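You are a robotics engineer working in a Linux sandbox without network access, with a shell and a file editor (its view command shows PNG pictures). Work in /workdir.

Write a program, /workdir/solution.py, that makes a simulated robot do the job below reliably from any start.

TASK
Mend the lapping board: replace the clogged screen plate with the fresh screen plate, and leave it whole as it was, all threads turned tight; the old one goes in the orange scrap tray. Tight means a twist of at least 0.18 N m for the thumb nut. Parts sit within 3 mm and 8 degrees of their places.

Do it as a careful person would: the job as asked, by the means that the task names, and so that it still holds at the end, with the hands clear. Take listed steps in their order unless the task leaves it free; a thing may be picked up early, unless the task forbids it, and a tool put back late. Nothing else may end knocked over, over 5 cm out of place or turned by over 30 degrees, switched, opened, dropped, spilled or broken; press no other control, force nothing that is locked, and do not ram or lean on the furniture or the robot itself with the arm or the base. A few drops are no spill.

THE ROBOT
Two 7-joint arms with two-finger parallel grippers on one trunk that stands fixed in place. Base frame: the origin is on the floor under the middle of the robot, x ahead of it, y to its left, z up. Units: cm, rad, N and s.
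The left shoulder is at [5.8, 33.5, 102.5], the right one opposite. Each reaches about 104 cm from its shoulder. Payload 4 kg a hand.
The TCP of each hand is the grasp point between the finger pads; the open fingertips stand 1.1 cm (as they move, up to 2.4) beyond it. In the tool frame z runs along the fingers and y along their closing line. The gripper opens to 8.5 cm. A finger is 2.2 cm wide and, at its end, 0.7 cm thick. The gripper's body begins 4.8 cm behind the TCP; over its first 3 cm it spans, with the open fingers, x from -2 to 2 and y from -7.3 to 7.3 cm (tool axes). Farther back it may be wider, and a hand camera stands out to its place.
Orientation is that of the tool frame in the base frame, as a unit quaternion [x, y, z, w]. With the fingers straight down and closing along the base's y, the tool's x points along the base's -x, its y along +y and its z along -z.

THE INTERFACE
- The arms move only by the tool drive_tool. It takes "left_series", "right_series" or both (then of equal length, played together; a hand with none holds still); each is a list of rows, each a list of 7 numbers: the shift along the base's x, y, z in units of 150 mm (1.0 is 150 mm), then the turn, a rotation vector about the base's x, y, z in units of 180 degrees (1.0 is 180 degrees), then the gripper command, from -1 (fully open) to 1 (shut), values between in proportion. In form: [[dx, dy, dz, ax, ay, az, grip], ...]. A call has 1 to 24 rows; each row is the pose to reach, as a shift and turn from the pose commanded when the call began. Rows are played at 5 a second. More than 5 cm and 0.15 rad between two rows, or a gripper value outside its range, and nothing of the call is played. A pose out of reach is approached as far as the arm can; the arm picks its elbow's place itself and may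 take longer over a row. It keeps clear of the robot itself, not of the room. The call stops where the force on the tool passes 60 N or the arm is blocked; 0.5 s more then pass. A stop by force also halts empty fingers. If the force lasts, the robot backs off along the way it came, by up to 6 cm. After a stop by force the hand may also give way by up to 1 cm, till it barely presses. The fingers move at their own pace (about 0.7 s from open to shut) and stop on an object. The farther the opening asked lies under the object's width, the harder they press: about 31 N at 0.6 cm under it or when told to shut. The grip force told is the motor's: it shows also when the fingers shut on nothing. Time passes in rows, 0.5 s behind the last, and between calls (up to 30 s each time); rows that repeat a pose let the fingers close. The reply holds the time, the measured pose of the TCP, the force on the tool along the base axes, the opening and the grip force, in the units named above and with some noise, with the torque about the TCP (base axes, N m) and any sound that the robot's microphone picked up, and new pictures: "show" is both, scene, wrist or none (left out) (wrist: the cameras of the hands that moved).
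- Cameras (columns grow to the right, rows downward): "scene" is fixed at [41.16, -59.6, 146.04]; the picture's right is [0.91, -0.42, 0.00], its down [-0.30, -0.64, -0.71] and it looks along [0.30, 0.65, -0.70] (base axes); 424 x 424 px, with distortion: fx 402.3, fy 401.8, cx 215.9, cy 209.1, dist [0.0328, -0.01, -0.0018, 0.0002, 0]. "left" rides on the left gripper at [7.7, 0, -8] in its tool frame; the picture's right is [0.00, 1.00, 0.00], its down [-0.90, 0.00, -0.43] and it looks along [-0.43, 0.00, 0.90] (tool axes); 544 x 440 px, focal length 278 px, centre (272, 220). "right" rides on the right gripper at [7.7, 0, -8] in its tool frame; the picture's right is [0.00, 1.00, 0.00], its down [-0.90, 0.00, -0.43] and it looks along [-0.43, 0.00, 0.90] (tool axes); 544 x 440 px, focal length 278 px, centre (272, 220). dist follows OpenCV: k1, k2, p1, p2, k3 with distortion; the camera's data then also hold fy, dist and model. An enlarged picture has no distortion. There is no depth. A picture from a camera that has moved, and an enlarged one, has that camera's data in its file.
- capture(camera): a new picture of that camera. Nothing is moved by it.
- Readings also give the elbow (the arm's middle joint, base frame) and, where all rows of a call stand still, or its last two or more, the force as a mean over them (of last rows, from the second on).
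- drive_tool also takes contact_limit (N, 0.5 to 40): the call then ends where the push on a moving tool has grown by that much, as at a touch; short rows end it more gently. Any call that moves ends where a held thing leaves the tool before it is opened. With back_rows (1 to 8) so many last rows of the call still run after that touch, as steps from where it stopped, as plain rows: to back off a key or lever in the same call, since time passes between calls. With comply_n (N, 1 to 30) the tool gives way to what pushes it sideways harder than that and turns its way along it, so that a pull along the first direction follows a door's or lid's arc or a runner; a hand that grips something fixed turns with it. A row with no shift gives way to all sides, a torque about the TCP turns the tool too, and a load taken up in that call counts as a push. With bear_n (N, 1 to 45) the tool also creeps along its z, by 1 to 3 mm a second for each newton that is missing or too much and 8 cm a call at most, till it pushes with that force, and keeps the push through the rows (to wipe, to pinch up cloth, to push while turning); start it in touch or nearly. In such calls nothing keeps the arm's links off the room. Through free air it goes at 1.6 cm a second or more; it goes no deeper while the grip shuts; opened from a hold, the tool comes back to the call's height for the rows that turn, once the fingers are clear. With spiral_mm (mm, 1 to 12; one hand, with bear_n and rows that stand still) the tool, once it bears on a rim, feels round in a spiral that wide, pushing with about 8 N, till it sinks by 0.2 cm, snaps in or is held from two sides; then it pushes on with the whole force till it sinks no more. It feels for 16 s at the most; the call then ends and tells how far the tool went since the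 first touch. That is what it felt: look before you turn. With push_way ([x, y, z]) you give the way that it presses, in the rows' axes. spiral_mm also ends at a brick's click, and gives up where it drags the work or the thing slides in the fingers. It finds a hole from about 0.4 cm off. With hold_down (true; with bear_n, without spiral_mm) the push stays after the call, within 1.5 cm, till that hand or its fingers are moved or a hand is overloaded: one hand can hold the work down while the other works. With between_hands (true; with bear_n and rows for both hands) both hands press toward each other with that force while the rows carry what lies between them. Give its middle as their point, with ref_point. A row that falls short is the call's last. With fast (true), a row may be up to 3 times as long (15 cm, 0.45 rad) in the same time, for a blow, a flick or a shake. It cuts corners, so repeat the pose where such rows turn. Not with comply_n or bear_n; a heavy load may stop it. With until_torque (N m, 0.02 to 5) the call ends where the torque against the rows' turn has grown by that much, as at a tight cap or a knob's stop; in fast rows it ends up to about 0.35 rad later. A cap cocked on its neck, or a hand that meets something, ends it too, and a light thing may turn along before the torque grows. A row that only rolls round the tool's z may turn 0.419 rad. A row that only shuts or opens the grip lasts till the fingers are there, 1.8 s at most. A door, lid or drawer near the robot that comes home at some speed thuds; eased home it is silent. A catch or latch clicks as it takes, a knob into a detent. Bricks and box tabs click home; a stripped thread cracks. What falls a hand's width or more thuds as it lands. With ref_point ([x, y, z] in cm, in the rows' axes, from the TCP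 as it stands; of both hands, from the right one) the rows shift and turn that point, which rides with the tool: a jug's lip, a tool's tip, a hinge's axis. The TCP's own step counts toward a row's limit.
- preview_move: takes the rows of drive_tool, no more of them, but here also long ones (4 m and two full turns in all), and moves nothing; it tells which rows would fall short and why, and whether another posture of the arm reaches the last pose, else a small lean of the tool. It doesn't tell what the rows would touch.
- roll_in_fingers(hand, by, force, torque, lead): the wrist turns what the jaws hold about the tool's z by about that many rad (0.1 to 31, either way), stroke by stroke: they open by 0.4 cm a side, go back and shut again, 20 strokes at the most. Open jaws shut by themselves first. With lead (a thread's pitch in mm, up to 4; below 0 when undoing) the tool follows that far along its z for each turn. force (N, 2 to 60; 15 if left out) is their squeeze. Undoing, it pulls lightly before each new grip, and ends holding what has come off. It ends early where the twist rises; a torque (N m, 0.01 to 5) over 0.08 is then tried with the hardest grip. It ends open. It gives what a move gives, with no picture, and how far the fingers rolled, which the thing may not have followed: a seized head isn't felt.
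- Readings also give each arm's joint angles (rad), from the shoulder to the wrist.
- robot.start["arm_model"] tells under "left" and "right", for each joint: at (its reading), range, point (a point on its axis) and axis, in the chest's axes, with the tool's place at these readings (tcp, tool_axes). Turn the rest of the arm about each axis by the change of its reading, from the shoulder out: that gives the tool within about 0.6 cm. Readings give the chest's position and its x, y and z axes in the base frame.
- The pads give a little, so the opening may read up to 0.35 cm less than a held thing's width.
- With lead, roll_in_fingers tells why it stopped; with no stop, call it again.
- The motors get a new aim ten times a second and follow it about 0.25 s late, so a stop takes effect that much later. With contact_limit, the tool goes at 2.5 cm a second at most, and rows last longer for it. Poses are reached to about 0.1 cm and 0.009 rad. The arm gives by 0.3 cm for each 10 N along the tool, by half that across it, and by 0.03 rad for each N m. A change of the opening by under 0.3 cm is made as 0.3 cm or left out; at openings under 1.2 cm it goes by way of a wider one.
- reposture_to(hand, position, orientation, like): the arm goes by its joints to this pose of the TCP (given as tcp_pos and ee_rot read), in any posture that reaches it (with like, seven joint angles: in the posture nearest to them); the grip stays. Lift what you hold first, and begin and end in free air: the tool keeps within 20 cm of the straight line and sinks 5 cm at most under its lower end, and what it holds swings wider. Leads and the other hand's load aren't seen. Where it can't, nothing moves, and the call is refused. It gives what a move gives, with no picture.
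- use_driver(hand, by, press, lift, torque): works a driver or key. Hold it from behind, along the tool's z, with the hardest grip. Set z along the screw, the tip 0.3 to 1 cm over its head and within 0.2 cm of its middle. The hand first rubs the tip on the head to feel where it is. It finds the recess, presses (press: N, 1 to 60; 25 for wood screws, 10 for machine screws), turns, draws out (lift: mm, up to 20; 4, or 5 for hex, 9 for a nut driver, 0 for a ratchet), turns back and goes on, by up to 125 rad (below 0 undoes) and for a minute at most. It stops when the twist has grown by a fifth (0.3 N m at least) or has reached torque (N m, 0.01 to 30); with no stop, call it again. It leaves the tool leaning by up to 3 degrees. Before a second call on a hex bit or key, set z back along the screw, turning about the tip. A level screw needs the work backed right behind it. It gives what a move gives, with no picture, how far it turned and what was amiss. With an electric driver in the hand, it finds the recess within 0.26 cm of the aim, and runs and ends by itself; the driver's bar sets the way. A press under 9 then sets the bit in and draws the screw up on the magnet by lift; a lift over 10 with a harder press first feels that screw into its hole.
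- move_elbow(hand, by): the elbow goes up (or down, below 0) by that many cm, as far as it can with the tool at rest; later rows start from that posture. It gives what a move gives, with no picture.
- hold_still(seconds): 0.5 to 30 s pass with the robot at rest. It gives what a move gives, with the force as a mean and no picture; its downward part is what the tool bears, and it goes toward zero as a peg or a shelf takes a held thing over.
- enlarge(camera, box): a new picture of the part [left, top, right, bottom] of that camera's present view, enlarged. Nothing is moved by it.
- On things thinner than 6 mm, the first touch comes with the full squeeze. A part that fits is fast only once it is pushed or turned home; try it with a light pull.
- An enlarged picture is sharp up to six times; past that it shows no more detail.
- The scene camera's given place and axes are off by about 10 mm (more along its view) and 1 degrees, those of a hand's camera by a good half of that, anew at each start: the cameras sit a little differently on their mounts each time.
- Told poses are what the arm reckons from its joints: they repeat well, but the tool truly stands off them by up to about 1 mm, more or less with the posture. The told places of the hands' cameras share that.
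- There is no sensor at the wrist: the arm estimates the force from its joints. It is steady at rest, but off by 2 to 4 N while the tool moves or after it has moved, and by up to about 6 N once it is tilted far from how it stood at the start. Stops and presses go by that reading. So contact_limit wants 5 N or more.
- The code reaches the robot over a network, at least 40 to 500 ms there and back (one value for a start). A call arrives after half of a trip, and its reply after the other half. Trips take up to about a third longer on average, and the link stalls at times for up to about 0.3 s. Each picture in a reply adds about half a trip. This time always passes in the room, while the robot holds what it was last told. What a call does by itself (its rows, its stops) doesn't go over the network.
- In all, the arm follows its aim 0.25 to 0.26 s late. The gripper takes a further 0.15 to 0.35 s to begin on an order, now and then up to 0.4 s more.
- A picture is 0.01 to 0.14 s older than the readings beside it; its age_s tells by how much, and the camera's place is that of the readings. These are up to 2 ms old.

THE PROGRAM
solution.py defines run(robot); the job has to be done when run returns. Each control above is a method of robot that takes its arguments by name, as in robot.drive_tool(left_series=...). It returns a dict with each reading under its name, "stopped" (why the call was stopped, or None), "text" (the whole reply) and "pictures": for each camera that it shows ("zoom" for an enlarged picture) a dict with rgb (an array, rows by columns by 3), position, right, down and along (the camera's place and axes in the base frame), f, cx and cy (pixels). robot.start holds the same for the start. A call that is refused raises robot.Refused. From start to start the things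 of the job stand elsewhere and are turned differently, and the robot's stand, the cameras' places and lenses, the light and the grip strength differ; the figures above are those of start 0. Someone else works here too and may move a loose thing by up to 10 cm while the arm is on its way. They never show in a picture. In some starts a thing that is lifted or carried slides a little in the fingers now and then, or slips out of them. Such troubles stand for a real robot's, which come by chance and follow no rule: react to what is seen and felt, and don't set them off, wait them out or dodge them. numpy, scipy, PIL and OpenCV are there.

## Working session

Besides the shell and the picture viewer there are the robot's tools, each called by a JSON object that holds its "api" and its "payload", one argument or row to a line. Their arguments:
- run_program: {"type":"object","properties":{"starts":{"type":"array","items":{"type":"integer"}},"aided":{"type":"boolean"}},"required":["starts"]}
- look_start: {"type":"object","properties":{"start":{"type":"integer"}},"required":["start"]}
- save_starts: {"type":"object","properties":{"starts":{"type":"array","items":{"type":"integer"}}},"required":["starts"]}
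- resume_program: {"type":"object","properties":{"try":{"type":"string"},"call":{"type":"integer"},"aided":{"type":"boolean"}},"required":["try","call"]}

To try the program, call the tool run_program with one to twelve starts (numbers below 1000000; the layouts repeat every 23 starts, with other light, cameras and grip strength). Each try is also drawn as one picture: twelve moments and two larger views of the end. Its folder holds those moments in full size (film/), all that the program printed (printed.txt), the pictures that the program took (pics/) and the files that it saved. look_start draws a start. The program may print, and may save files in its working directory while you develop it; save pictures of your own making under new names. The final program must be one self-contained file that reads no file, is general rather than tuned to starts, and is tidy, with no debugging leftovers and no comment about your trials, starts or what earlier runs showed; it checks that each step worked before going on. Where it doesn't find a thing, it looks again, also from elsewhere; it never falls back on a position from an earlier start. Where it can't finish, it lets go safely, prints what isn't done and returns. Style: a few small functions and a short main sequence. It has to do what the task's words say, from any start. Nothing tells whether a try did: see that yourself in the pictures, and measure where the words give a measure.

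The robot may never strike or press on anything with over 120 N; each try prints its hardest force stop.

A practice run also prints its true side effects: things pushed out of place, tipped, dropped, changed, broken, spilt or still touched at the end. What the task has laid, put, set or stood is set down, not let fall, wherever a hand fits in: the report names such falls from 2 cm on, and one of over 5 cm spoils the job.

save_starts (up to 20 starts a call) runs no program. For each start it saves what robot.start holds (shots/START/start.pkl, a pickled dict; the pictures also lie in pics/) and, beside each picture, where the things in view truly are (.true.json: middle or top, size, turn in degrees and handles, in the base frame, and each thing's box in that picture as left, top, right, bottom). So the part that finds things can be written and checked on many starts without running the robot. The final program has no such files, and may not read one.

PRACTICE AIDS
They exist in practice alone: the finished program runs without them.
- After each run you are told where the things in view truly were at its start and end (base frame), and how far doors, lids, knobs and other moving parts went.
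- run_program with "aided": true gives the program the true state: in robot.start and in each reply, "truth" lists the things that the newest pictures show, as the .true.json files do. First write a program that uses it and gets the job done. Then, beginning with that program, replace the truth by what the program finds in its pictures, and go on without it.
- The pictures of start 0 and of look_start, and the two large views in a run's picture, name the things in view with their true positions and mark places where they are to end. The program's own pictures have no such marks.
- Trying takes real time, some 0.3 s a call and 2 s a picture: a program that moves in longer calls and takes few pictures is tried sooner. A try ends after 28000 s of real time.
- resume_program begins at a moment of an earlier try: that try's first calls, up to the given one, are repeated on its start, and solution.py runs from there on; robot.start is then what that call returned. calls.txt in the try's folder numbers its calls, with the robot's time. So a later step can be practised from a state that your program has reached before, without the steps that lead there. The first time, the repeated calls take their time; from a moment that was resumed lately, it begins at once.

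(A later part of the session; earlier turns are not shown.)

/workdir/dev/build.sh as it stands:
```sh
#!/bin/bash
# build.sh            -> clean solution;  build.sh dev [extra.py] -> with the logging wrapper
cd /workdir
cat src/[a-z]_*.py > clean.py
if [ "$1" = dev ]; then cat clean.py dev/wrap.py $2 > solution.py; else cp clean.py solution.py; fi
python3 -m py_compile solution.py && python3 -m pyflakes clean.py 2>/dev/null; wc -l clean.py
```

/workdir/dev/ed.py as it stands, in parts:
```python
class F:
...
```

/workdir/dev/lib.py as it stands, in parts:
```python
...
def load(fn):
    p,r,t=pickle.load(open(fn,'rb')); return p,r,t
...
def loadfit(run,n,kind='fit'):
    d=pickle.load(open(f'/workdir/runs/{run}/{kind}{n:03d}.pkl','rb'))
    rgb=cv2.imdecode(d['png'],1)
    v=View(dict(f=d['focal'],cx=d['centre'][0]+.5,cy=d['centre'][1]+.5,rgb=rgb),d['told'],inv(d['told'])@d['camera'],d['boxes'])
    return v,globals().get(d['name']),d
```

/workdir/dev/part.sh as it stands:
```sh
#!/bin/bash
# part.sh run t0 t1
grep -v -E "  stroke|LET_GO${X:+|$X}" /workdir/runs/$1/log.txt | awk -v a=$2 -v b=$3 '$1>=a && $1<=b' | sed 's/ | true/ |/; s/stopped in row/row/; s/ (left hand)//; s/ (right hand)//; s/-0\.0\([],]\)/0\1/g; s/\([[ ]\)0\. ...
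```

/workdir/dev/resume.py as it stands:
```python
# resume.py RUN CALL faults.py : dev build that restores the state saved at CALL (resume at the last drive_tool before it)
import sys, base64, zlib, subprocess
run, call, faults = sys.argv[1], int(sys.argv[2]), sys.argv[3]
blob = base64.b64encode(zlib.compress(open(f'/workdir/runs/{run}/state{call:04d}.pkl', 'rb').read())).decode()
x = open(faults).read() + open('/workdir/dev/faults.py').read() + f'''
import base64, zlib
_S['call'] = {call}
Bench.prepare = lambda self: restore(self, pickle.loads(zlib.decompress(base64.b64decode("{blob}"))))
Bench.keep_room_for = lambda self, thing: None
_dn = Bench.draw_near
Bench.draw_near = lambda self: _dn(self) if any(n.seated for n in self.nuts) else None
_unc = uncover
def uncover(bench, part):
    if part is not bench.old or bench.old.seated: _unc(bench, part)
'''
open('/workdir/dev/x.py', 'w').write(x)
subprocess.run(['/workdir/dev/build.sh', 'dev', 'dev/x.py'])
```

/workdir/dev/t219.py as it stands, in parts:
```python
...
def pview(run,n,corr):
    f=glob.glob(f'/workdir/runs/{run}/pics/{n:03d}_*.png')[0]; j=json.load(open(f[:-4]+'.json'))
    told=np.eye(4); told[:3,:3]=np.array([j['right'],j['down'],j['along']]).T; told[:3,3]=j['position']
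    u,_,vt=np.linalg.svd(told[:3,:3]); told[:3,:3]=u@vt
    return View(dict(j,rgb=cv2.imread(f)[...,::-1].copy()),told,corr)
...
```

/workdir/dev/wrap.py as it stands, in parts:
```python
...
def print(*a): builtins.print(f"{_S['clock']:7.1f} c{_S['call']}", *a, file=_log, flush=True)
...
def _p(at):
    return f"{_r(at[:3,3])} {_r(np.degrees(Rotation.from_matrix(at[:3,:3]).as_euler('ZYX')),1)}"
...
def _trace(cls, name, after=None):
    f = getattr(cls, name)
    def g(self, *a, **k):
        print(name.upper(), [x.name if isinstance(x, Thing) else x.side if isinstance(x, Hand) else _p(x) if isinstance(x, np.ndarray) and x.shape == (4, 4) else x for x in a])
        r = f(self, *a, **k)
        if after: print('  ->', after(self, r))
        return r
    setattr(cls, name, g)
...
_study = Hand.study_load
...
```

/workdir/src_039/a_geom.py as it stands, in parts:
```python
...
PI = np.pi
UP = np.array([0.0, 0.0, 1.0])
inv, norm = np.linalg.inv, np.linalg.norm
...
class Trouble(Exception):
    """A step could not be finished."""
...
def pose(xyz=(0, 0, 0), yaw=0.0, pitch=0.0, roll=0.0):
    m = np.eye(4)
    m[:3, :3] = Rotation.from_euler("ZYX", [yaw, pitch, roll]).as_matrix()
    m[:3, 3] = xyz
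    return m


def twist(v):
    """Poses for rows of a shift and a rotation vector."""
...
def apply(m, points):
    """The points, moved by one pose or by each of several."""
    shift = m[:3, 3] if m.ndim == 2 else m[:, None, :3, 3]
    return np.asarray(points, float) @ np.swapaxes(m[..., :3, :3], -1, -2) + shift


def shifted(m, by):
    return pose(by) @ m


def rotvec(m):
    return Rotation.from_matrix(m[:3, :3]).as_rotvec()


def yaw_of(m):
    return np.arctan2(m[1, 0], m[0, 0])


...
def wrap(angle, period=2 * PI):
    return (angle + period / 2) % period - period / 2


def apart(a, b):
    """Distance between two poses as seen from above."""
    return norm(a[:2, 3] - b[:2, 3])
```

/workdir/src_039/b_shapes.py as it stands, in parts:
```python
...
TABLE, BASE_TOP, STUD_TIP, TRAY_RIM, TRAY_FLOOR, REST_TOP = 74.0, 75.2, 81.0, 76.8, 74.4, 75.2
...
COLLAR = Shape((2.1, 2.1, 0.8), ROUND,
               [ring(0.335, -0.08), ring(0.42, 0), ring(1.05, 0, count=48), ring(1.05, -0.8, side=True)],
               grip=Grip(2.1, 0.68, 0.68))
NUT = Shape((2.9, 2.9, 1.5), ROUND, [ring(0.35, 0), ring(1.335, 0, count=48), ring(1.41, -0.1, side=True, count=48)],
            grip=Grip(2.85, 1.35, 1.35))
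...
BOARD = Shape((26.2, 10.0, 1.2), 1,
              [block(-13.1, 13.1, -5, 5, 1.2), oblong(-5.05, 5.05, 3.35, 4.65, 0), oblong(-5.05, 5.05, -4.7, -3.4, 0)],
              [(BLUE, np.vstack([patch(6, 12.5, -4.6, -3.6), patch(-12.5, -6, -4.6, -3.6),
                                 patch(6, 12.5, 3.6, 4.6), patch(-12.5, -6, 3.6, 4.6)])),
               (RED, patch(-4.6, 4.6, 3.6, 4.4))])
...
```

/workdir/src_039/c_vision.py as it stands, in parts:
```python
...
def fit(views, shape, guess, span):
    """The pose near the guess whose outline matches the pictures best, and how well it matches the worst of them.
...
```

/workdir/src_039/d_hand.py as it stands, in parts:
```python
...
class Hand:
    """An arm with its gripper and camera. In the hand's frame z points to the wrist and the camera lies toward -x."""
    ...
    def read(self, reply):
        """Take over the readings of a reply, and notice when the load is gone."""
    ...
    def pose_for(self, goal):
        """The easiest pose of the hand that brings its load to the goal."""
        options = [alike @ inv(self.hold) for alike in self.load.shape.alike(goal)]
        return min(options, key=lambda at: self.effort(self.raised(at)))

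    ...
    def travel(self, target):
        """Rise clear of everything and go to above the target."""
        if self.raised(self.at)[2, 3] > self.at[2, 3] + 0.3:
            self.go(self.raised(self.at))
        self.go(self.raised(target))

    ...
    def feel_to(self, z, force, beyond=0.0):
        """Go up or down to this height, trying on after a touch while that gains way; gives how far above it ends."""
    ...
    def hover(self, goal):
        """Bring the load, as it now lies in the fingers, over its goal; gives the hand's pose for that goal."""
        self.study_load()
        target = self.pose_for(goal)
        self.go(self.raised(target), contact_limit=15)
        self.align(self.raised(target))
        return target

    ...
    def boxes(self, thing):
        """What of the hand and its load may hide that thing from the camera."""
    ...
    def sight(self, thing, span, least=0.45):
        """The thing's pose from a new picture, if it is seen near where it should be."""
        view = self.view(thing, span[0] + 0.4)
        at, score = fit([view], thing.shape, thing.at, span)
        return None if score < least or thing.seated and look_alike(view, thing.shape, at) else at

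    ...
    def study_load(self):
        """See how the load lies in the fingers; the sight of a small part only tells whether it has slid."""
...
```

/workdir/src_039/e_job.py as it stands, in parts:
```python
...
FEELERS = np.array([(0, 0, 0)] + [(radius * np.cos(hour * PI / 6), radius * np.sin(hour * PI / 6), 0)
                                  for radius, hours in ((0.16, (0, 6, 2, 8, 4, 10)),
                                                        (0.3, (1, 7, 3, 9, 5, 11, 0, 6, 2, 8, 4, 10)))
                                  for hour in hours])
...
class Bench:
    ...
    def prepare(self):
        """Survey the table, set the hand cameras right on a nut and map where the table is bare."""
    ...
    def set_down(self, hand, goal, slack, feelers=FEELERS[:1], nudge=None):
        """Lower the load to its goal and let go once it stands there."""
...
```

```bash
cd /workdir; cat > dev/t_cross.py <<'E'
exec(open('/workdir/dev/lib.py').read())
CAMERA = np.array([[0, 0.9027, 0.4302, -7.7], [1, 0, 0, 0], [0, 0.4302, -0.9027, 8], [0, 0, 0, 1]])
import re,os
for run in sorted(glob.glob('/workdir/runs/03[23]_*')):
    R=run.split('/')[-1]; L=open(run+'/log.txt').read().split('\n'); s=''
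    for name,key in (('fresh screen plate','FRESH_PLATE'),('guide fence','FENCE')):
        i=max(k for k,l in enumerate(L) if f"MOUNT ['{name}']" in l); seg=L[i:]
        kb=next(k for k,l in enumerate(seg) if ' BOARD ' in l and 'fit' in l); nb=int(re.findall(r'fit(\d+)',seg[kb])[0])
        nh=next(int(re.findall(r'fit(\d+)',l)[0]) for l in seg[kb:] if f' {key} ' in l and 'fit' in l)
        vh,shape,dh=loadfit(R,nh); vb,_,db=loadfit(R,nb); _,_,dt=loadfit(R,nb-1)
        H=lambda d:d['told']@inv(CAMERA)
        f=lambda h:f"{np.degrees(wrap(yaw_of(h),PI)):+.2f}/{(h@pose((0,2.2*(key=='FENCE'),0)))[1,3]:+.2f}"
        hold0=inv(H(dh))@dh['guess']; vb.boxes=vb.boxes[:-1]
        at,sc=fit([vb],shape,H(db)@hold0,(0.8,0.1,0.5,0,0.15,0.02)); hc=inv(H(db))@at
        at2,sc2=fit([vh],shape,H(dh)@hc,(0.8,0,0.5,0,0.15,0)); d=inv(dh['at'])@at2; d2=inv(H(dh)@hc)@at2
        s+=f" | {key[:3]} take {f(inv(H(dt))@dt['at'])} cross {f(hc)} {sc:.2f} hover {f(inv(H(dh))@dh['at'])} {dh['score']:.2f} locked {sc2:.2f} dp {np.degrees(rotvec(d2)[1]):+.1f}"
    print(R[-3:],s)
E
python3 dev/t_cross.py
```

```text
184  | FRE take -0.29/+0.00 cross -0.23/+0.02 0.81 hover -0.27/+0.00 0.86 locked 0.86 dp +0.3 | FEN take +0.27/+0.00 cross +0.29/+0.02 0.82 hover +0.19/+0.01 0.87 locked 0.86 dp +0.0
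185  | FRE take +0.26/+0.08 cross -0.07/+0.01 0.83 hover +0.03/-0.02 0.86 locked 0.81 dp -0.1 | FEN take -0.47/+0.01 cross -0.31/+0.02 0.81 hover -0.25/+0.02 0.86 locked 0.85 dp +0.0
186  | FRE take -0.10/-0.01 cross -0.05/+0.02 0.76 hover -0.11/-0.01 0.82 locked 0.74 dp -0.3 | FEN take +0.43/+0.04 cross +0.23/+0.02 0.69 hover +0.26/+0.03 0.71 locked 0.73 dp +0.2
187  | FRE take -0.16/-0.02 cross -0.13/-0.00 0.80 hover -0.16/-0.01 0.87 locked 0.86 dp +0.1 | FEN take +0.01/-0.00 cross +0.07/+0.00 0.82 hover -0.03/-0.01 0.88 locked 0.86 dp -0.0
188  | FRE take +0.11/-0.01 cross +0.18/+0.00 0.79 hover +0.15/-0.01 0.89 locked 0.86 dp -0.2 | FEN take +0.46/+0.02 cross +0.50/+0.02 0.84 hover +0.53/+0.02 0.85 locked 0.86 dp +0.1
189  | FRE take +0.33/-0.01 cross +0.24/+0.01 0.77 hover +0.10/+0.06 0.79 locked 0.73 dp -0.2 | FEN take +0.01/+0.01 cross +0.31/+0.03 0.81 hover +0.18/+0.02 0.81 locked 0.80 dp -0.8
190  | FRE take +0.03/-0.00 cross +0.20/+0.03 0.79 hover +0.02/-0.00 0.84 locked 0.76 dp +0.2 | FEN take -0.04/-0.00 cross -0.02/-0.01 0.79 hover -0.03/+0.00 0.85 locked 0.82 dp -0.0
191  | FRE take +0.20/-0.02 cross +0.10/-0.00 0.81 hover +0.18/+0.02 0.84 locked 0.78 dp -0.1 | FEN take -0.16/-0.00 cross -0.04/+0.01 0.82 hover -0.08/+0.00 0.84 locked 0.84 dp -0.6
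192  | FRE take -0.01/+0.01 cross +0.20/+0.04 0.80 hover -0.02/+0.01 0.87 locked 0.73 dp +0.4 | FEN take -0.26/+0.00 cross -0.28/-0.01 0.84 hover -0.20/+0.01 0.87 locked 0.84 dp -0.1
193  | FRE take +0.09/-0.01 cross +0.05/+0.00 0.83 hover +0.04/+0.01 0.86 locked 0.85 dp +0.6 | FEN take +0.21/-0.01 cross +0.28/+0.00 0.86 hover +0.30/+0.01 0.77 locked 0.77 dp +0.6
194  | FRE take -0.51/-0.01 cross -0.11/+0.01 0.77 hover -0.32/+0.01 0.82 locked 0.85 dp +0.4 | FEN take -0.00/+0.04 cross +0.35/+0.06 0.85 hover +0.21/+0.04 0.82 locked 0.83 dp +0.0
195  | FRE take -0.07/-0.01 cross -0.09/-0.01 0.83 hover -0.06/-0.01 0.85 locked 0.84 dp +0.1 | FEN take +0.08/-0.01 cross -0.01/-0.02 0.85 hover +0.09/-0.00 0.88 locked 0.83 dp +0.3
196  | FRE take +0.16/-0.01 cross -0.09/+0.00 0.79 hover -0.37/-0.06 0.83 locked 0.78 dp +0.6 | FEN take -0.29/-0.01 cross -0.16/-0.00 0.84 hover -0.05/+0.01 0.80 locked 0.76 dp -0.0
197  | FRE take +0.02/+0.02 cross +0.15/+0.02 0.79 hover +0.11/+0.02 0.83 locked 0.83 dp +0.2 | FEN take -0.09/+0.01 cross -0.09/+0.02 0.81 hover -0.20/+0.00 0.79 locked 0.80 dp -1.1
198  | FRE take +0.15/-0.04 cross +0.13/+0.00 0.76 hover +0.03/-0.03 0.85 locked 0.78 dp +0.1 | FEN take -0.00/-0.01 cross +0.05/-0.01 0.84 hover -0.03/-0.01 0.80 locked 0.80 dp -0.3
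199  | FRE take +0.17/-0.01 cross +0.18/+0.01 0.77 hover +0.22/-0.00 0.84 locked 0.81 dp +0.3 | FEN take +0.12/+0.00 cross +0.10/-0.00 0.79 hover +0.13/+0.01 0.84 locked 0.83 dp -0.6
200  | FRE take -0.03/-0.03 cross -0.09/-0.02 0.82 hover -0.08/-0.03 0.86 locked 0.84 dp +0.2 | FEN take +0.02/+0.00 cross +0.17/+0.01 0.72 hover +0.28/+0.01 0.73 locked 0.73 dp +0.3
201  | FRE take -0.28/-0.01 cross -0.18/-0.00 0.82 hover -0.23/-0.00 0.82 locked 0.81 dp +0.2 | FEN take -0.27/+0.03 cross -0.29/+0.01 0.75 hover -0.12/+0.03 0.84 locked 0.81 dp +0.6
202  | FRE take +0.00/-0.03 cross -0.03/-0.02 0.82 hover +0.05/-0.02 0.88 locked 0.87 dp -0.3 | FEN take -0.37/-0.02 cross -0.01/+0.01 0.86 hover -0.18/-0.01 0.75 locked 0.75 dp -0.2
203  | FRE take +0.24/-0.00 cross +0.35/+0.02 0.80 hover +0.29/-0.01 0.85 locked 0.78 dp +0.0 | FEN take +0.46/+0.02 cross +0.29/+0.01 0.77 hover +0.33/+0.02 0.80 locked 0.81 dp -0.7
204  | FRE take +0.44/+0.01 cross +0.27/+0.02 0.76 hover +0.30/+0.03 0.79 locked 0.78 dp +0.5 | FEN take -0.29/+0.01 cross -0.24/+0.02 0.83 hover -0.32/+0.01 0.79 locked 0.78 dp +0.0
205  | FRE take +0.10/-0.02 cross +0.10/-0.01 0.83 hover +0.10/-0.03 0.88 locked 0.88 dp -0.2 | FEN take -0.39/-0.03 cross -0.10/-0.00 0.80 hover -0.17/-0.03 0.87 locked 0.80 dp +2.1
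206  | FRE take +0.23/+0.02 cross +0.23/+0.03 0.82 hover +0.09/+0.04 0.83 locked 0.78 dp +0.2 | FEN take +0.43/+0.03 cross +0.33/+0.02 0.85 hover +0.25/+0.01 0.87 locked 0.87 dp +0.2
```

```bash
cd /workdir; cat dev/ed.py; cat > /tmp/e.py <<'E'
from ed import F
with F('src/d_hand.py') as r:
    r('''        self.study_load()
        target = self.pose_for(goal)
''','''        self.study_load(sideways=not self.load.shape.long)
        target = self.pose_for(goal)
''')
    r('''    def lower(self, goal, slack, feelers):
        """Lower the load till it stands at its goal; where it catches on the way, rise and try a little aside."""
        for aside in feelers:
            gap = self.feel_to(self.hover(shifted(goal, aside))[2, 3], 5, beyond=0.9)
''','''    def hangs_up(self):
        """Start a long load over the studs; gives whether it tilts, as it does with one end on a stud's tip."""
        self.feel_to((self.at - self.load.at)[2, 3] + STUD_TIP - 0.3, 5)
        self.study_load(sideways=False)
        return abs(self.load.at[2, 0]) > 0.045

    def lower(self, goal, slack, feelers):
        """Lower the load till it stands at its goal; where it catches on the way, rise and try a little aside."""
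        for aside in (np.eye(4), *feelers):
            target = self.hover(goal @ aside)
            if feelers and self.load.shape.long and self.hangs_up():
                continue
            gap = self.feel_to(target[2, 3], 5, beyond=0.9)
''')
    r('''    def study_load(self):
        """See how the load lies in the fingers; the sight of a small part only tells whether it has slid."""
        thing = self.load
        for span in ((0.8, 0.1, 0.5, 0, 0.15, 0.02), (2.0, 0.1, 1.2, 0, 0.5, 0.02)):
            seen = self.sight(thing, span)
''','''    def study_load(self, sideways=True):
        """See how the load lies in the fingers; the sight of a small part only tells whether it has slid.

        The sides of a long part are not to be measured against a background of edges that run along with them.
        """
        thing = self.load
        for x, z, pitch in ((0.8, 0.5, 0.15), (2.0, 1.2, 0.5)):
            seen = self.sight(thing, (x, 0.1 * sideways, z, 0, pitch, 0.02 * sideways))
''')
with F('src/e_job.py') as r:
    r('''FEELERS = np.array([(0, 0, 0)] + [(radius * np.cos(hour * PI / 6), radius * np.sin(hour * PI / 6), 0)
                                  for radius, hours in ((0.16, (0, 6, 2, 8, 4, 10)),
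                                                        (0.3, (1, 7, 3, 9, 5, 11, 0, 6, 2, 8, 4, 10)))
                                  for hour in hours])
''','''FEELERS = [pose((radius * np.cos(hour * PI / 6), radius * np.sin(hour * PI / 6), 0))
           for radius, hours in ((0.16, (0, 6, 2, 8, 4, 10)), (0.3, (1, 7, 3, 9, 5, 11, 0, 6, 2, 8, 4, 10)))
           for hour in hours]
''')
    r('''def as_gripped(thing):''','''def swings_about(stud):
    """Small turns of a long part about one stud, by which its other hole may find the other stud."""
    return [stud.seat @ pose(yaw=yaw) @ inv(stud.seat) for yaw in (0.013, -0.013)]


def as_gripped(thing):''')
    r('''feelers=FEELERS[:1], nudge=None):''','''feelers=(), nudge=None):''')
    r('''hand.lower(goal, slack, feelers @ goal[:3, :3].T)''','''hand.lower(goal, slack, feelers)''')
    r('''        if part.shape.long:
            hand.travel(shifted(like''','''        if part.shape.long:
            hand.study_load()
            hand.travel(shifted(like''')
    r('''        self.set_down(hand, shifted(self.board.at @ part.seat, above * UP), slack, FEELERS, outward)
''','''        feelers = swings_about(stud) + FEELERS[:6] if part.shape.long else FEELERS
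        self.set_down(hand, shifted(self.board.at @ part.seat, above * UP), slack, feelers, outward)
''')
with F('dev/wrap.py') as r:
    r('''def study_load(self):
    h = self.hold; _study(self)''','''def study_load(self, **k):
    h = self.hold; _study(self, **k)''')
E
PYTHONPATH=dev python3 /tmp/e.py; cat >> dev/wrap.py <<'E'
_trace(Hand, 'hangs_up', lambda s, r: f"{'NOTE hangs' if r else 'in'} {s.load.name} {_p(s.load.at)} hand {_p(s.at)}")
E
dev/build.sh dev; cat dev/faults.py; ls runs/032_start184/state*; sed -n '232,240p' runs/032_start184/calls.txt
```

```text
class F:
    def __init__(self,p): self.p='/workdir/'+p; self.s=open(self.p).read()
    def __enter__(self): return self
    def __exit__(self,t,*a):
        if t is None: open(self.p,'w').write(self.s)
    def __call__(self,a,b):
        assert self.s.count(a)==1,(a,self.s.count(a)); self.s=self.s.replace(a,b)
    def between(self,a,b,new):
        i=self.s.index(a); j=self.s.index(b,i) if b else len(self.s); self.s=self.s[:i]+new+self.s[j:]
1374 clean.py

# ---- injected faults (dev only). DROPS: {(name, n-th take): (rise, (dx, dy))}; SKIPS: stack indices; BLIND: stack indices
_takes = {}
_fetch0, _take0, _feel0 = Bench.fetch, Hand.take, Hand.feel_to
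def take(self, thing, hold):
    r = _take0(self, thing, hold)
    n = _takes[thing.name] = _takes.get(thing.name, 0) + 1
    _S['drop'] = DROPS.get((thing.name, n))
    return r
def feel_to(self, z, force, beyond=0.0):
    if _S.get('drop') and self.load:
        (rise, side), _S['drop'] = _S['drop'], None
        print('NOTE fault: drop', self.load.name, rise, side)
        self.push(rise * UP, 10)
        if any(side): self.go(shifted(self.at, (*side, 0)))
        self.set_fingers(self.width + 0.7); self.drive([np.zeros(6)] * 3); self.set_fingers(0)
    return _feel0(self, z, force, beyond)
Hand.take, Hand.feel_to = take, feel_to
_put_on, _bed = put_on, Bench.bed_is_ready
def put_on(bench, part):
    k = bench.stack.index(part)
    if k in SHIFTS:
        d = SHIFTS.pop(k); print('NOTE fault: belief shifted', part.name, d); part.at = shifted(part.at, (d[0], d[1], 0)) @ pose(yaw=d[2])
    if k in SKIPS:
        SKIPS.remove(k); print('NOTE fault: skipped', part.name, k); part.seated = True; bench.follow_board(); return
    _put_on(bench, part)
def bed(self, hand, part):
    k = self.stack.index(part)
    if k in BLIND:
        BLIND.remove(k); return True
    return _bed(self, hand, part)
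Bench.bed_is_ready = bed
# TUMBLES: {(name, n-th fetch): lie name}
import dataclasses
_fetches = {}
def fetch(self, thing, goal=None):
    hand = _fetch0(self, thing, goal)
    n = _fetches[thing.name] = _fetches.get(thing.name, 0) + 1
    lie = globals().get('TUMBLES', {}).get((thing.name, n))
    if lie and thing.shape is thing.kind:
        print('NOTE fault: tumbling', thing.name, lie)
        lie, kind = globals()[lie], thing.kind
        thing.shape, thing.kind = dataclasses.replace(kind, edges=[kind.edges], proper=inv(lie.proper)), lie
        try:
            hand = self.turn_over(hand)
            self.set_down(hand, self.free_spot(hand, thing, hand.hold), 1.1)
        except Mishap as m:
            raise Trouble(f'injection failed: {m}')
        thing.shape = thing.kind = kind; thing.lost = True
        raise Mishap('injected tumble')
    return hand
Bench.fetch = fetch
runs/032_start184/state0010.pkl
runs/032_start184/state0022.pkl
runs/032_start184/state0034.pkl
runs/032_start184/state0075.pkl
runs/032_start184/state0097.pkl
runs/032_start184/state0135.pkl
runs/032_start184/state0154.pkl
runs/032_start184/state0176.pkl
runs/032_start184/state0195.pkl
runs/032_start184/state0214.pkl
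runs/032_start184/state0238.pkl
runs/032_start184/state0266.pkl
runs/032_start184/state0293.pkl
runs/032_start184/state0318.pkl
runs/032_start184/state0344.pkl
runs/032_start184/state0370.pkl
runs/032_start184/state0396.pkl
runs/032_start184/state0421.pkl
runs/032_start184/state0447.pkl
runs/032_start184/state0470.pkl
runs/032_start184/state0496.pkl
runs/032_start184/state0508.pkl
runs/032_start184/state0511.pkl
232 553.0 s drive_tool
233 554.2 s drive_tool
234 555.4 s drive_tool
235 557.0 s drive_tool
236 560.9 s drive_tool
237 561.0 s enlarge
238 561.3 s enlarge
239 563.2 s drive_tool
240 565.6 s drive_tool
```

```bash
cd /workdir; cat > dev/x9.py <<'E'

DROPS, SKIPS, BLIND, SHIFTS = {}, [], [], {}
ERRS = {'fresh screen plate': [(-0.016, 0)], 'guide fence': [(-0.017, 0)]}
_lower = Hand.lower
def lower(self, goal, slack, feelers):
    errs = ERRS.get(self.load.name)
    if errs and feelers:
        yaw, far = errs.pop(0)
        x = min((-10, 10), key=lambda x: apart(goal @ pose((x, 0, 0)), self.at @ CAMERA)) * (-1 if far else 1)
        print('NOTE fault: yaw error', yaw, 'about', x)
        goal = goal @ pose((x, 0, 0), yaw) @ pose((-x, 0, 0))
    return _lower(self, goal, slack, feelers)
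Hand.lower = lower
_put0 = put_on
def put_on(bench, part):
    if part.shape is COLLAR: raise Trouble('test over')
    _put0(bench, part)
E
python3 dev/resume.py 032_start184 238 dev/x9.py
```

```text
1374 clean.py
```

{"api": "resume_program", "payload": {
  "try": "032_start184",
  "call": 236,
  "aided": true
}}

```text
start 184: the program ran to its end; ended at 755 s after 130 calls; force stops 0; side effects: none; picture: runs/041_start184/film.png
truly, at the start (base frame, cm): lapping board middle [65.9, 7.6, 77.5], turned -106.0 degrees; fresh screen plate middle [71.6, 25.6, 75.6], turned -18.0 degrees; guide fence middle [65.9, 7.6, 78.0], turned -106.0 degrees; screen clamp middle [68.7, 17.2, 77.6], turned -106.0 degrees; nylon collar middle [68.7, 17.2, 79.4], turned -106.0 degrees; screen clamp middle [63.1, -2.0, 77.6], turned -106.0 degrees; nylon collar middle [63.1, -2.0, 79.4], turned -106.0 degrees; thumb nut middle [68.7, 17.2, 80.5], turned -106.0 degrees; thumb nut middle [63.1, -2.0, 80.5], turned -106.0 degrees; clogged screen plate middle [65.9, 7.6, 76.6], turned -106.0 degrees; orange scrap tray top [72.6, -21.3, 74.4], turned 62.0 degrees; plate rest middle [71.6, 25.6, 74.6], turned -108.0 degrees
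truly, at the end (base frame, cm): lapping board middle [65.9, 7.6, 77.5], turned -106.0 degrees; fresh screen plate middle [66.0, 7.5, 76.6], turned -106.0 degrees; guide fence middle [66.0, 7.6, 78.0], turned -106.0 degrees; screen clamp middle [68.7, 17.2, 77.6], turned -106.0 degrees; nylon collar middle [60.4, 18.5, 74.4], turned -106.0 degrees; screen clamp middle [63.1, -2.1, 77.6], turned -106.0 degrees; nylon collar middle [52.4, -14.4, 74.4], turned -111.0 degrees; thumb nut middle [56.0, 31.5, 74.7], turned 57.0 degrees; thumb nut middle [53.5, -6.0, 74.7], turned 50.0 degrees; clogged screen plate middle [72.5, -21.3, 74.8], turned 151.0 degrees; orange scrap tray top [72.7, -21.3, 74.4], turned 62.0 degrees; wax band pattern middle [64.9, -48.7, 76.3], turned -90.0 degrees; wax signet pattern middle [69.5, -48.7, 76.4], turned -90.0 degrees; pattern block middle [69.5, -55.0, 74.8], turned -90.0 degrees; wax bezel pattern middle [74.1, -48.7, 76.6], turned -90.0 degrees; wax bezel pattern middle [74.1, -52.9, 76.6], turned -90.0 degrees
```

```bash
cd /workdir; X='CLAMP|screen clamp' W=200 dev/part.sh 041_start184 0 900 | cut -c1-190
```

```text
  560.9 c238 SCRAP ['clogged screen plate']
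  562.1 c240   fit1 TRAY 0.78 [72.65,-21.26,76.8] [151.4,0,0] d=[-0.04,-0.04,0] [0,0,0] | [72.7,-21.3,75.4] yaw 62.0 tilt 0
  562.1 c241   fit2 OLD_PLATE 0.65 [72.45,-21.28,75.2] [150.9,0,0] d=[-0.04,-0.03,0] [0,0,0] | [72.5,-21.3,74.8] yaw 151.0 tilt 0
  562.1 c241 MOUNT ['fresh screen plate']
  562.1 c241   plan fresh screen plate left [-1.2,0,1.13] [0,0,0] 0.0s
  570.0 c245   fit3 FRESH_PLATE 0.79 [71.69,25.57,76.0] [161.9,0,0] d=[0.15,-0.65,0] [0,0,1.4] | [71.6,25.6,75.6] yaw -18.0 tilt 0
  582.1 c251 TAKE ['fresh screen plate','[1.21,0,-1.17] [0,0,0]']
  582.1 c252   fit4 FRESH_PLATE 0.82 [71.73,25.54,76.04] [161.9,0,0.2] d=[-0.04,0,0.05] [0,-0.2,0] | [71.6,25.6,75.6] yaw -18.0 tilt 0
  582.1 c252   -> left [72.84,25.18,77.17] [161.8,0.3,0.2] w 5.6 gf 28.5 stretch 67.7
  589.3 c255   fit5 BOARD 0.73 [65.97,7.61,75.2] [-106.2,0,0] d=[-0.09,0.12,0] [0,0,0.1] | [65.9,7.6,77.5] yaw -106.0 tilt 0
  589.3 c256   fit6 FRESH_PLATE 0.83 [59.82,9.25,89.06] [163.8,-0.5,-0.1] d=[-0.04,0.01,0.09] [0,-0.7,0.1] | [59.7,9.3,88.5] yaw -16.0 tilt 0
  589.3 c256 seen fresh screen plate hand-frame [-0.04,0.01,0.09] [0,-0.7,0.1]
  594.2 c258   fit7 STUD 0.56 [63.13,-2.12,81.0] [-16.2,0,0] d=[-0.01,-0.14,0] [0,0,0] 
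  596.0 c259 NOTE fault: yaw error -0.016 about 10
  596.0 c260   fit8 FRESH_PLATE 0.84 [65.85,7.48,83.68] [73.7,0,0.1] d=[0,0,-0.04] [0,0.4,0] | [65.9,7.6,83.2] yaw -106.0 tilt 0
  596.0 c260 seen fresh screen plate hand-frame [0,0,-0.04] [0,0.4,0]
  601.2 c264 HANGS_UP []
  603.5 c266   fit9 FRESH_PLATE 0.75 [66.1,7.4,81.03] [72.9,-5.2,-0.3] d=[-0.04,0,0.14] [0,-5.0,0] | [66.1,7.5,80.6] yaw -107.0 tilt 5
  603.5 c266 SLID fresh screen plate hand-frame [-0.04,0,0.14] [0,-5.0,0]
  603.5 c266   -> NOTE hangs fresh screen plate [66.1,7.4,81.03] [72.9,-5.2,-0.3] hand [65.77,6.32,82.01] [72.8,0.1,-0.3]
  603.5 c267   fit10 FRESH_PLATE 0.73 [66.1,7.4,81.04] [72.9,-5.3,-0.3] d=[0,0,0.01] [0,-0.1,0] | [66.1,7.5,80.6] yaw -107.0 tilt 5
  603.5 c267 seen fresh screen plate hand-frame [0,0,0.01] [0,-0.1,0]
  608.8 c270 HANGS_UP []
  611.2 c272   fit11 FRESH_PLATE 0.74 [65.94,7.48,80.81] [73.8,-0.1,0.2] d=[0.01,0,0.09] [0,0,0] | [65.9,7.6,80.3] yaw -106.0 tilt 0
  611.2 c272 seen fresh screen plate hand-frame [0,0,0.09] [0,0,0]
  611.2 c272   -> in fresh screen plate [65.94,7.48,80.81] [73.8,-0.1,0.2] hand [65.66,6.47,81.79] [73.7,5.3,0.1]
  614.6 c273    stop left [65.67,6.44,78.14] F [-0.4,-0.4,0.4] w 5.6 row 12: contact
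  615.8 c274   -> [65.67,6.44,78.14] [73.7,5.4,0]
  618.7 c277   fit12 BOARD 0.90 [65.97,7.64,75.2] [-106.1,0,0] d=[-0.17,0.01,0] [0,0,0.1] | [65.9,7.6,77.5] yaw -106.0 tilt 0
  618.7 c278   fit13 FRESH_PLATE 0.90 [65.99,7.45,77.0] [-106.1,0,0] d=[0.18,0.07,0] [0,0,0] | [66.0,7.5,76.6] yaw -106.0 tilt 0
  633.9 c287   -> left [72.03,33.48,76.46] [90.3,-0.2,0.3] w 2.79 gf 28.8 stretch 66.6
  642.6 c290   fit16 BOARD 0.83 [65.94,7.56,75.2] [-106.2,0,0] d=[0.08,-0.02,0] [0,0,-0.1] | [65.9,7.6,77.5] yaw -106.0 tilt 0
  642.6 c291   fit17 STUD 0.83 [68.75,17.13,81.0] [-16.2,0,0] d=[0.04,-0.02,0] [0,0,0] 
  642.6 c292   fit18 FRESH_PLATE 0.75 [66.0,7.47,77.0] [-106.3,0,0] d=[0.07,0.09,0] [0,0,-0.1] | [66.0,7.5,76.6] yaw -106.0 tilt 0
  654.4 c299    stop left [68.71,17.11,79.47] F [-1.4,-0.2,0.3] w 2.79 row 16: contact
  656.5 c301   -> [68.79,17.33,79.45] [164.1,0,-0.3]
  659.4 c304   fit20 BOARD 0.82 [65.98,7.55,75.2] [-106.1,0,0] d=[-0.02,0.01,0] [0,0,0.1] | [65.9,7.6,77.5] yaw -106.0 tilt 0
  675.1 c314   -> left [57.53,-9.94,76.51] [172.9,0.1,-0.5] w 2.79 gf 28.4 stretch 67.8
  682.0 c317   fit24 BOARD 0.81 [65.94,7.49,75.2] [-106.2,0,0] d=[0.07,-0.02,0] [0,0,-0.1] | [65.9,7.6,77.5] yaw -106.0 tilt 0
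  682.0 c318   fit25 STUD 0.84 [63.19,-2.1,81.0] [-16.2,0,0] d=[0.03,0.03,0] [0,0,0] 
  682.0 c319   fit26 FRESH_PLATE 0.74 [66.02,7.44,77.0] [-106.1,0,0] d=[0.02,0.09,0] [0,0,0] | [66.0,7.5,76.6] yaw -106.0 tilt 0
  690.0 c323    stop left [63.2,-2.02,79.49] F [-1.0,1.4,1.2] w 2.79 row 16: contact
  692.1 c325   -> [63.12,-2.27,79.48] [163.9,0,-0.1]
  695.0 c328   fit28 BOARD 0.82 [65.93,7.67,75.2] [-106.1,0,0] d=[-0.15,-0.09,0] [0,0,0.1] | [65.9,7.6,77.5] yaw -106.0 tilt 0
  695.0 c329 MOUNT ['guide fence']
  695.0 c329   plan guide fence left [2.5,2.2,0.88] [180.0,0,0] 0.0s
  699.2 c331   fit30 FENCE 0.78 [53.03,13.54,75.44] [-89.2,-0.1,14.0] d=[0,-0.08,0] [0,0,0] | [53.2,13.6,74.5] yaw -89.0 tilt 14
  710.8 c337 TAKE ['guide fence','[2.47,2.2,-0.85] [-180.0,0,0]']
  710.8 c338   fit31 FENCE 0.90 [52.9,13.51,75.97] [-89.0,-0.3,-0.1] d=[0.02,-0.01,-0.02] [0,-0.4,0] | [52.9,13.6,75.0] yaw -89.0 tilt 1
  710.8 c338   -> left [55.15,11.1,76.83] [91.0,-0.1,0.1] w 1.2 gf 28.8 stretch 54.5
  719.5 c341   fit32 BOARD 0.91 [65.93,7.56,75.2] [-106.1,0,0] d=[0.11,0.04,0] [0,0,0] | [65.9,7.6,77.5] yaw -106.0 tilt 0
  719.5 c344   fit35 FENCE 0.87 [58.08,7.59,89.25] [-16.0,-0.5,0.3] d=[0.03,-0.02,-0.02] [0,-0.3,0.1] | [58.0,7.7,88.3] yaw -16.0 tilt 1
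  719.5 c344 seen guide fence hand-frame [-0.03,0.02,-0.02] [0,-0.3,0.1]
  724.9 c346   fit36 STUD 0.79 [63.13,-2.11,81.0] [-16.1,0,0] d=[0,-0.07,0] [0,0,0] 
  726.7 c347 NOTE fault: yaw error -0.017 about 10
  726.7 c348   fit37 FENCE 0.87 [65.89,7.55,84.18] [-106.3,-0.1,-0.1] d=[0,0,-0.04] [0,-0.2,0] | [65.9,7.6,83.3] yaw -106.0 tilt 0
  726.7 c348 seen guide fence hand-frame [0,0,-0.04] [0,-0.2,0]
  728.3 c349 HANGS_UP []
  730.9 c350    stop left [67.54,4.42,82.5] F [-1.9,-1.2,-1.9] w 1.2 row 9: contact
  732.3 c351    stop left [67.55,4.42,82.18] F [-1.6,-0.9,-2.0] w 1.2 row 3: contact
  733.5 c353   fit38 FENCE 0.88 [66.14,7.39,81.22] [-107.3,3.0,0.2] d=[0.05,0,0.12] [0,2.2,0] | [66.2,7.5,80.3] yaw -107.0 tilt 3
  733.5 c353 SLID guide fence hand-frame [-0.05,0,0.12] [0,2.2,0]
  733.5 c353   -> NOTE hangs guide fence [66.14,7.39,81.22] [-107.3,3.0,0.2] hand [67.53,4.42,81.96] [72.5,-1.3,-0.2]
  733.5 c354   fit39 FENCE 0.88 [66.14,7.38,81.25] [-107.3,3.2,0.2] d=[0,0,0.02] [0,0.2,0] | [66.2,7.5,80.3] yaw -107.0 tilt 3
  733.5 c354 seen guide fence hand-frame [0,0,0.02] [0,0.2,0]
  740.0 c358 HANGS_UP []
  742.6 c360   fit40 FENCE 0.87 [65.92,7.52,80.58] [-106.1,-0.1,-0.5] d=[0,0,-0.01] [0,0,0] | [65.9,7.6,79.7] yaw -106.0 tilt 1
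  742.6 c360 seen guide fence hand-frame [0,0,-0.01] [0,0,0]
  742.6 c360   -> in guide fence [65.92,7.52,80.58] [-106.1,-0.1,-0.5] hand [67.4,4.63,81.42] [73.7,2.0,0.5]
  745.1 c361    stop left [67.45,4.6,79.85] F [-0.4,0.9,1.2] w 1.2 row 7: contact
  746.3 c362   -> [67.45,4.59,79.85] [73.7,2.0,0.5]
  749.4 c365   fit41 BOARD 0.78 [65.94,7.59,75.2] [-106.1,0,0] d=[-0.1,0,0] [0,0,0] | [65.9,7.6,77.5] yaw -106.0 tilt 0
  749.4 c366   fit42 FENCE 0.69 [65.99,7.52,79.0] [-106.1,0,0] d=[0.06,0.07,0] [0,0,0] | [66.0,7.6,78.0] yaw -106.0 tilt 0
  749.4 c366 Not finished: test over. Not on the board: nylon collar,thumb nut,nylon collar,thumb nut.
  755.3 c368 joints left [-0.14,0.16,-0.19,0.7,-0.24,0.78,-0.48] [0.88,1.15,0.35,1.86,0.13,1.44,1.65]
  755.3 c368 joints right [-1.04,0.29,-0.98,1.13,0.26,1.0,0.32] [-0.42,0.98,-0.94,1.82,0.61,1.19,0.69]
  755.3 c368 END cpu 10
```

```bash
cd /workdir; cat > /tmp/e.py <<'E'
from ed import F
with F('src/d_hand.py') as r:
    r('''        """Start a long load over the studs; gives whether it tilts, as it does with one end on a stud's tip."""
        self.feel_to((self.at - self.load.at)[2, 3] + STUD_TIP - 0.3, 5)
        self.study_load(sideways=False)
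        return abs(self.load.at[2, 0]) > 0.045
''','''        """Start a long load over the studs; gives whether it stops, or tilts as it does with one end on a tip."""
        gap = self.feel_to((self.at - self.load.at)[2, 3] + STUD_TIP - 0.3, 5)
        self.study_load(sideways=False)
        return gap > 0.35 or abs(self.load.at[2, 0]) > 0.04
''')
E
PYTHONPATH=dev python3 /tmp/e.py
cat > dev/mk219.py <<'E'
exec(open('/workdir/dev/t219.py').read().split("run='039")[0]); run='039_start219'
def cal(ns,nut):
    corr=np.eye(4); sights=[]; height=81.3
    def misfit(x):
        gaps = [apply(inv(told @ twist(x[:6])), (*x[6:], height)) for told, _ in sights]
        gaps = [np.r_[(p[:2] - q[:2] * p[2] / q[2]) / 0.02, (p[2] - q[2]) / 0.2] for p, (_, q) in zip(gaps, sights)]
        return np.r_[np.ravel(gaps), x[:3] / 0.6, x[3:6] / 0.012]
    for n in ns:
        v=pview(run,n,corr); at,s=fit([v],NUT,nut,(2.2,2.2,1.2,0,0,0)); sights.append((v.told,apply(inv(v.camera),at[:3,3])))
        so=least_squares(misfit,np.r_[np.zeros(6),at[:2,3]]); corr,nut=twist(so.x[:6]),pose((*so.x[6:],height))
    print(so.x.round(3),np.std(so.fun[:-6])); return corr
L=cal((34,37,39,42,44),pose((74.5,20.9,81.3))); R=cal((18,21,24,26,29),pose((68.6,1.8,81.3)))
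st=pickle.load(open(sorted(glob.glob('/workdir/runs/033_start196/state*'))[3],'rb'))
d=np.radians; B=pose((71.63,11.38,75.2),d(-107.15))
T=[(B,False),(pose((69.5,-20,76.8),0),False),(pose((69.2,-20.1,75.2),PI),False),(B@pose((-10,0,5.8)),True),(B@pose((10,0,5.8)),True),
   (pose((71.5,11.3,79.6),d(-107)),False),(pose((83,11.1,75.2),d(-15)),False),(pose((71.1,-8.5,75.2),0),False),(pose((58.7,16.1,75.44),d(-113),0,0.245),False),
   (pose((63.9,32.6,74.8)),False),(pose((70,30.5,75.5)),False),(pose((64.9,-7,74.8)),False),(pose((58.1,-2.5,75.5)),False)]
st.update(things=T,kept=[],hand=0,hands=[(L,True,7.0,None,(None,None)),(R,True,7.0,None,(None,None))])
pickle.dump(st,open('/workdir/runs/039_start219/state0286.pkl','wb'))
E
python3 dev/mk219.py
cat > dev/x10.py <<'E'

DROPS, SKIPS, BLIND, SHIFTS = {}, [], [], {}
def mend(bench):
    bench.prepare(); bench.fresh.lost = True
    put_on(bench, bench.fresh)
E
python3 dev/resume.py 039_start219 286 dev/x10.py
```

```text
[-2.5900e-01 -1.7500e-01  6.7900e-01  4.0000e-03  6.0000e-03 -4.0000e-03
  7.4584e+01  2.0958e+01] 0.41071393874443296
[-5.8700e-01 -1.4400e-01 -6.1300e-01  1.4000e-02 -5.0000e-03 -7.0000e-03
  6.8576e+01  1.7920e+00] 0.2845080077259823
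1374 clean.py
```

{"api": "resume_program", "payload": {
  "try": "039_start219",
  "call": 286,
  "aided": true
}}

```text
start 219: the program ran to its end; ended at 943 s after 109 calls; force stops 0; side effects: none; picture: runs/042_start219/film.png
truly, at the start (base frame, cm): lapping board middle [71.5, 11.3, 77.5], turned -107.0 degrees; fresh screen plate middle [77.6, 37.7, 75.6], turned -17.0 degrees; guide fence middle [71.5, 11.3, 78.0], turned -107.0 degrees; screen clamp middle [74.5, 20.9, 77.6], turned -107.0 degrees; nylon collar middle [74.5, 20.9, 79.4], turned -107.0 degrees; screen clamp middle [68.6, 1.8, 77.6], turned -107.0 degrees; nylon collar middle [68.6, 1.8, 79.4], turned -107.0 degrees; thumb nut middle [74.5, 20.9, 80.5], turned -107.0 degrees; thumb nut middle [68.6, 1.8, 80.5], turned -107.0 degrees; clogged screen plate middle [71.5, 11.3, 76.6], turned -107.0 degrees; orange scrap tray top [69.5, -20.0, 74.4], turned -90.0 degrees; scrap tray middle [69.5, -20.0, 75.4], turned -90.0 degrees; wax band pattern middle [64.9, -38.7, 76.3], turned -90.0 degrees; wax signet pattern middle [69.5, -38.7, 76.4], turned -90.0 degrees; wax band pattern middle [64.9, -42.9, 76.3], turned -90.0 degrees; wax bezel pattern middle [74.1, -38.7, 76.6], turned -90.0 degrees
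truly, at the end (base frame, cm): lapping board middle [71.5, 11.3, 77.5], turned -107.0 degrees; fresh screen plate middle [71.6, 11.3, 76.6], turned 73.0 degrees; guide fence middle [58.8, 16.1, 74.5], turned -113.0 degrees; screen clamp middle [83.0, 11.1, 74.6], turned -105.0 degrees; nylon collar middle [63.9, 32.6, 74.4], turned -114.0 degrees; screen clamp middle [71.1, -8.5, 74.6], turned -90.0 degrees; nylon collar middle [64.9, -7.0, 74.4], turned -113.0 degrees; thumb nut middle [70.0, 30.5, 74.7], turned 72.0 degrees; thumb nut middle [58.1, -2.5, 74.7], turned 58.0 degrees; clogged screen plate middle [69.2, -20.1, 74.8], turned 180.0 degrees; orange scrap tray top [69.5, -20.0, 74.4], turned -90.0 degrees; wax band pattern middle [64.9, -42.9, 76.3], turned -90.0 degrees; wax band pattern middle [64.9, -38.7, 76.3], turned -90.0 degrees; wax signet pattern middle [69.5, -42.9, 76.4], turned -90.0 degrees; wax signet pattern middle [69.5, -38.7, 76.4], turned -90.0 degrees; pattern block middle [69.5, -45.0, 74.8], turned -90.0 degrees
```

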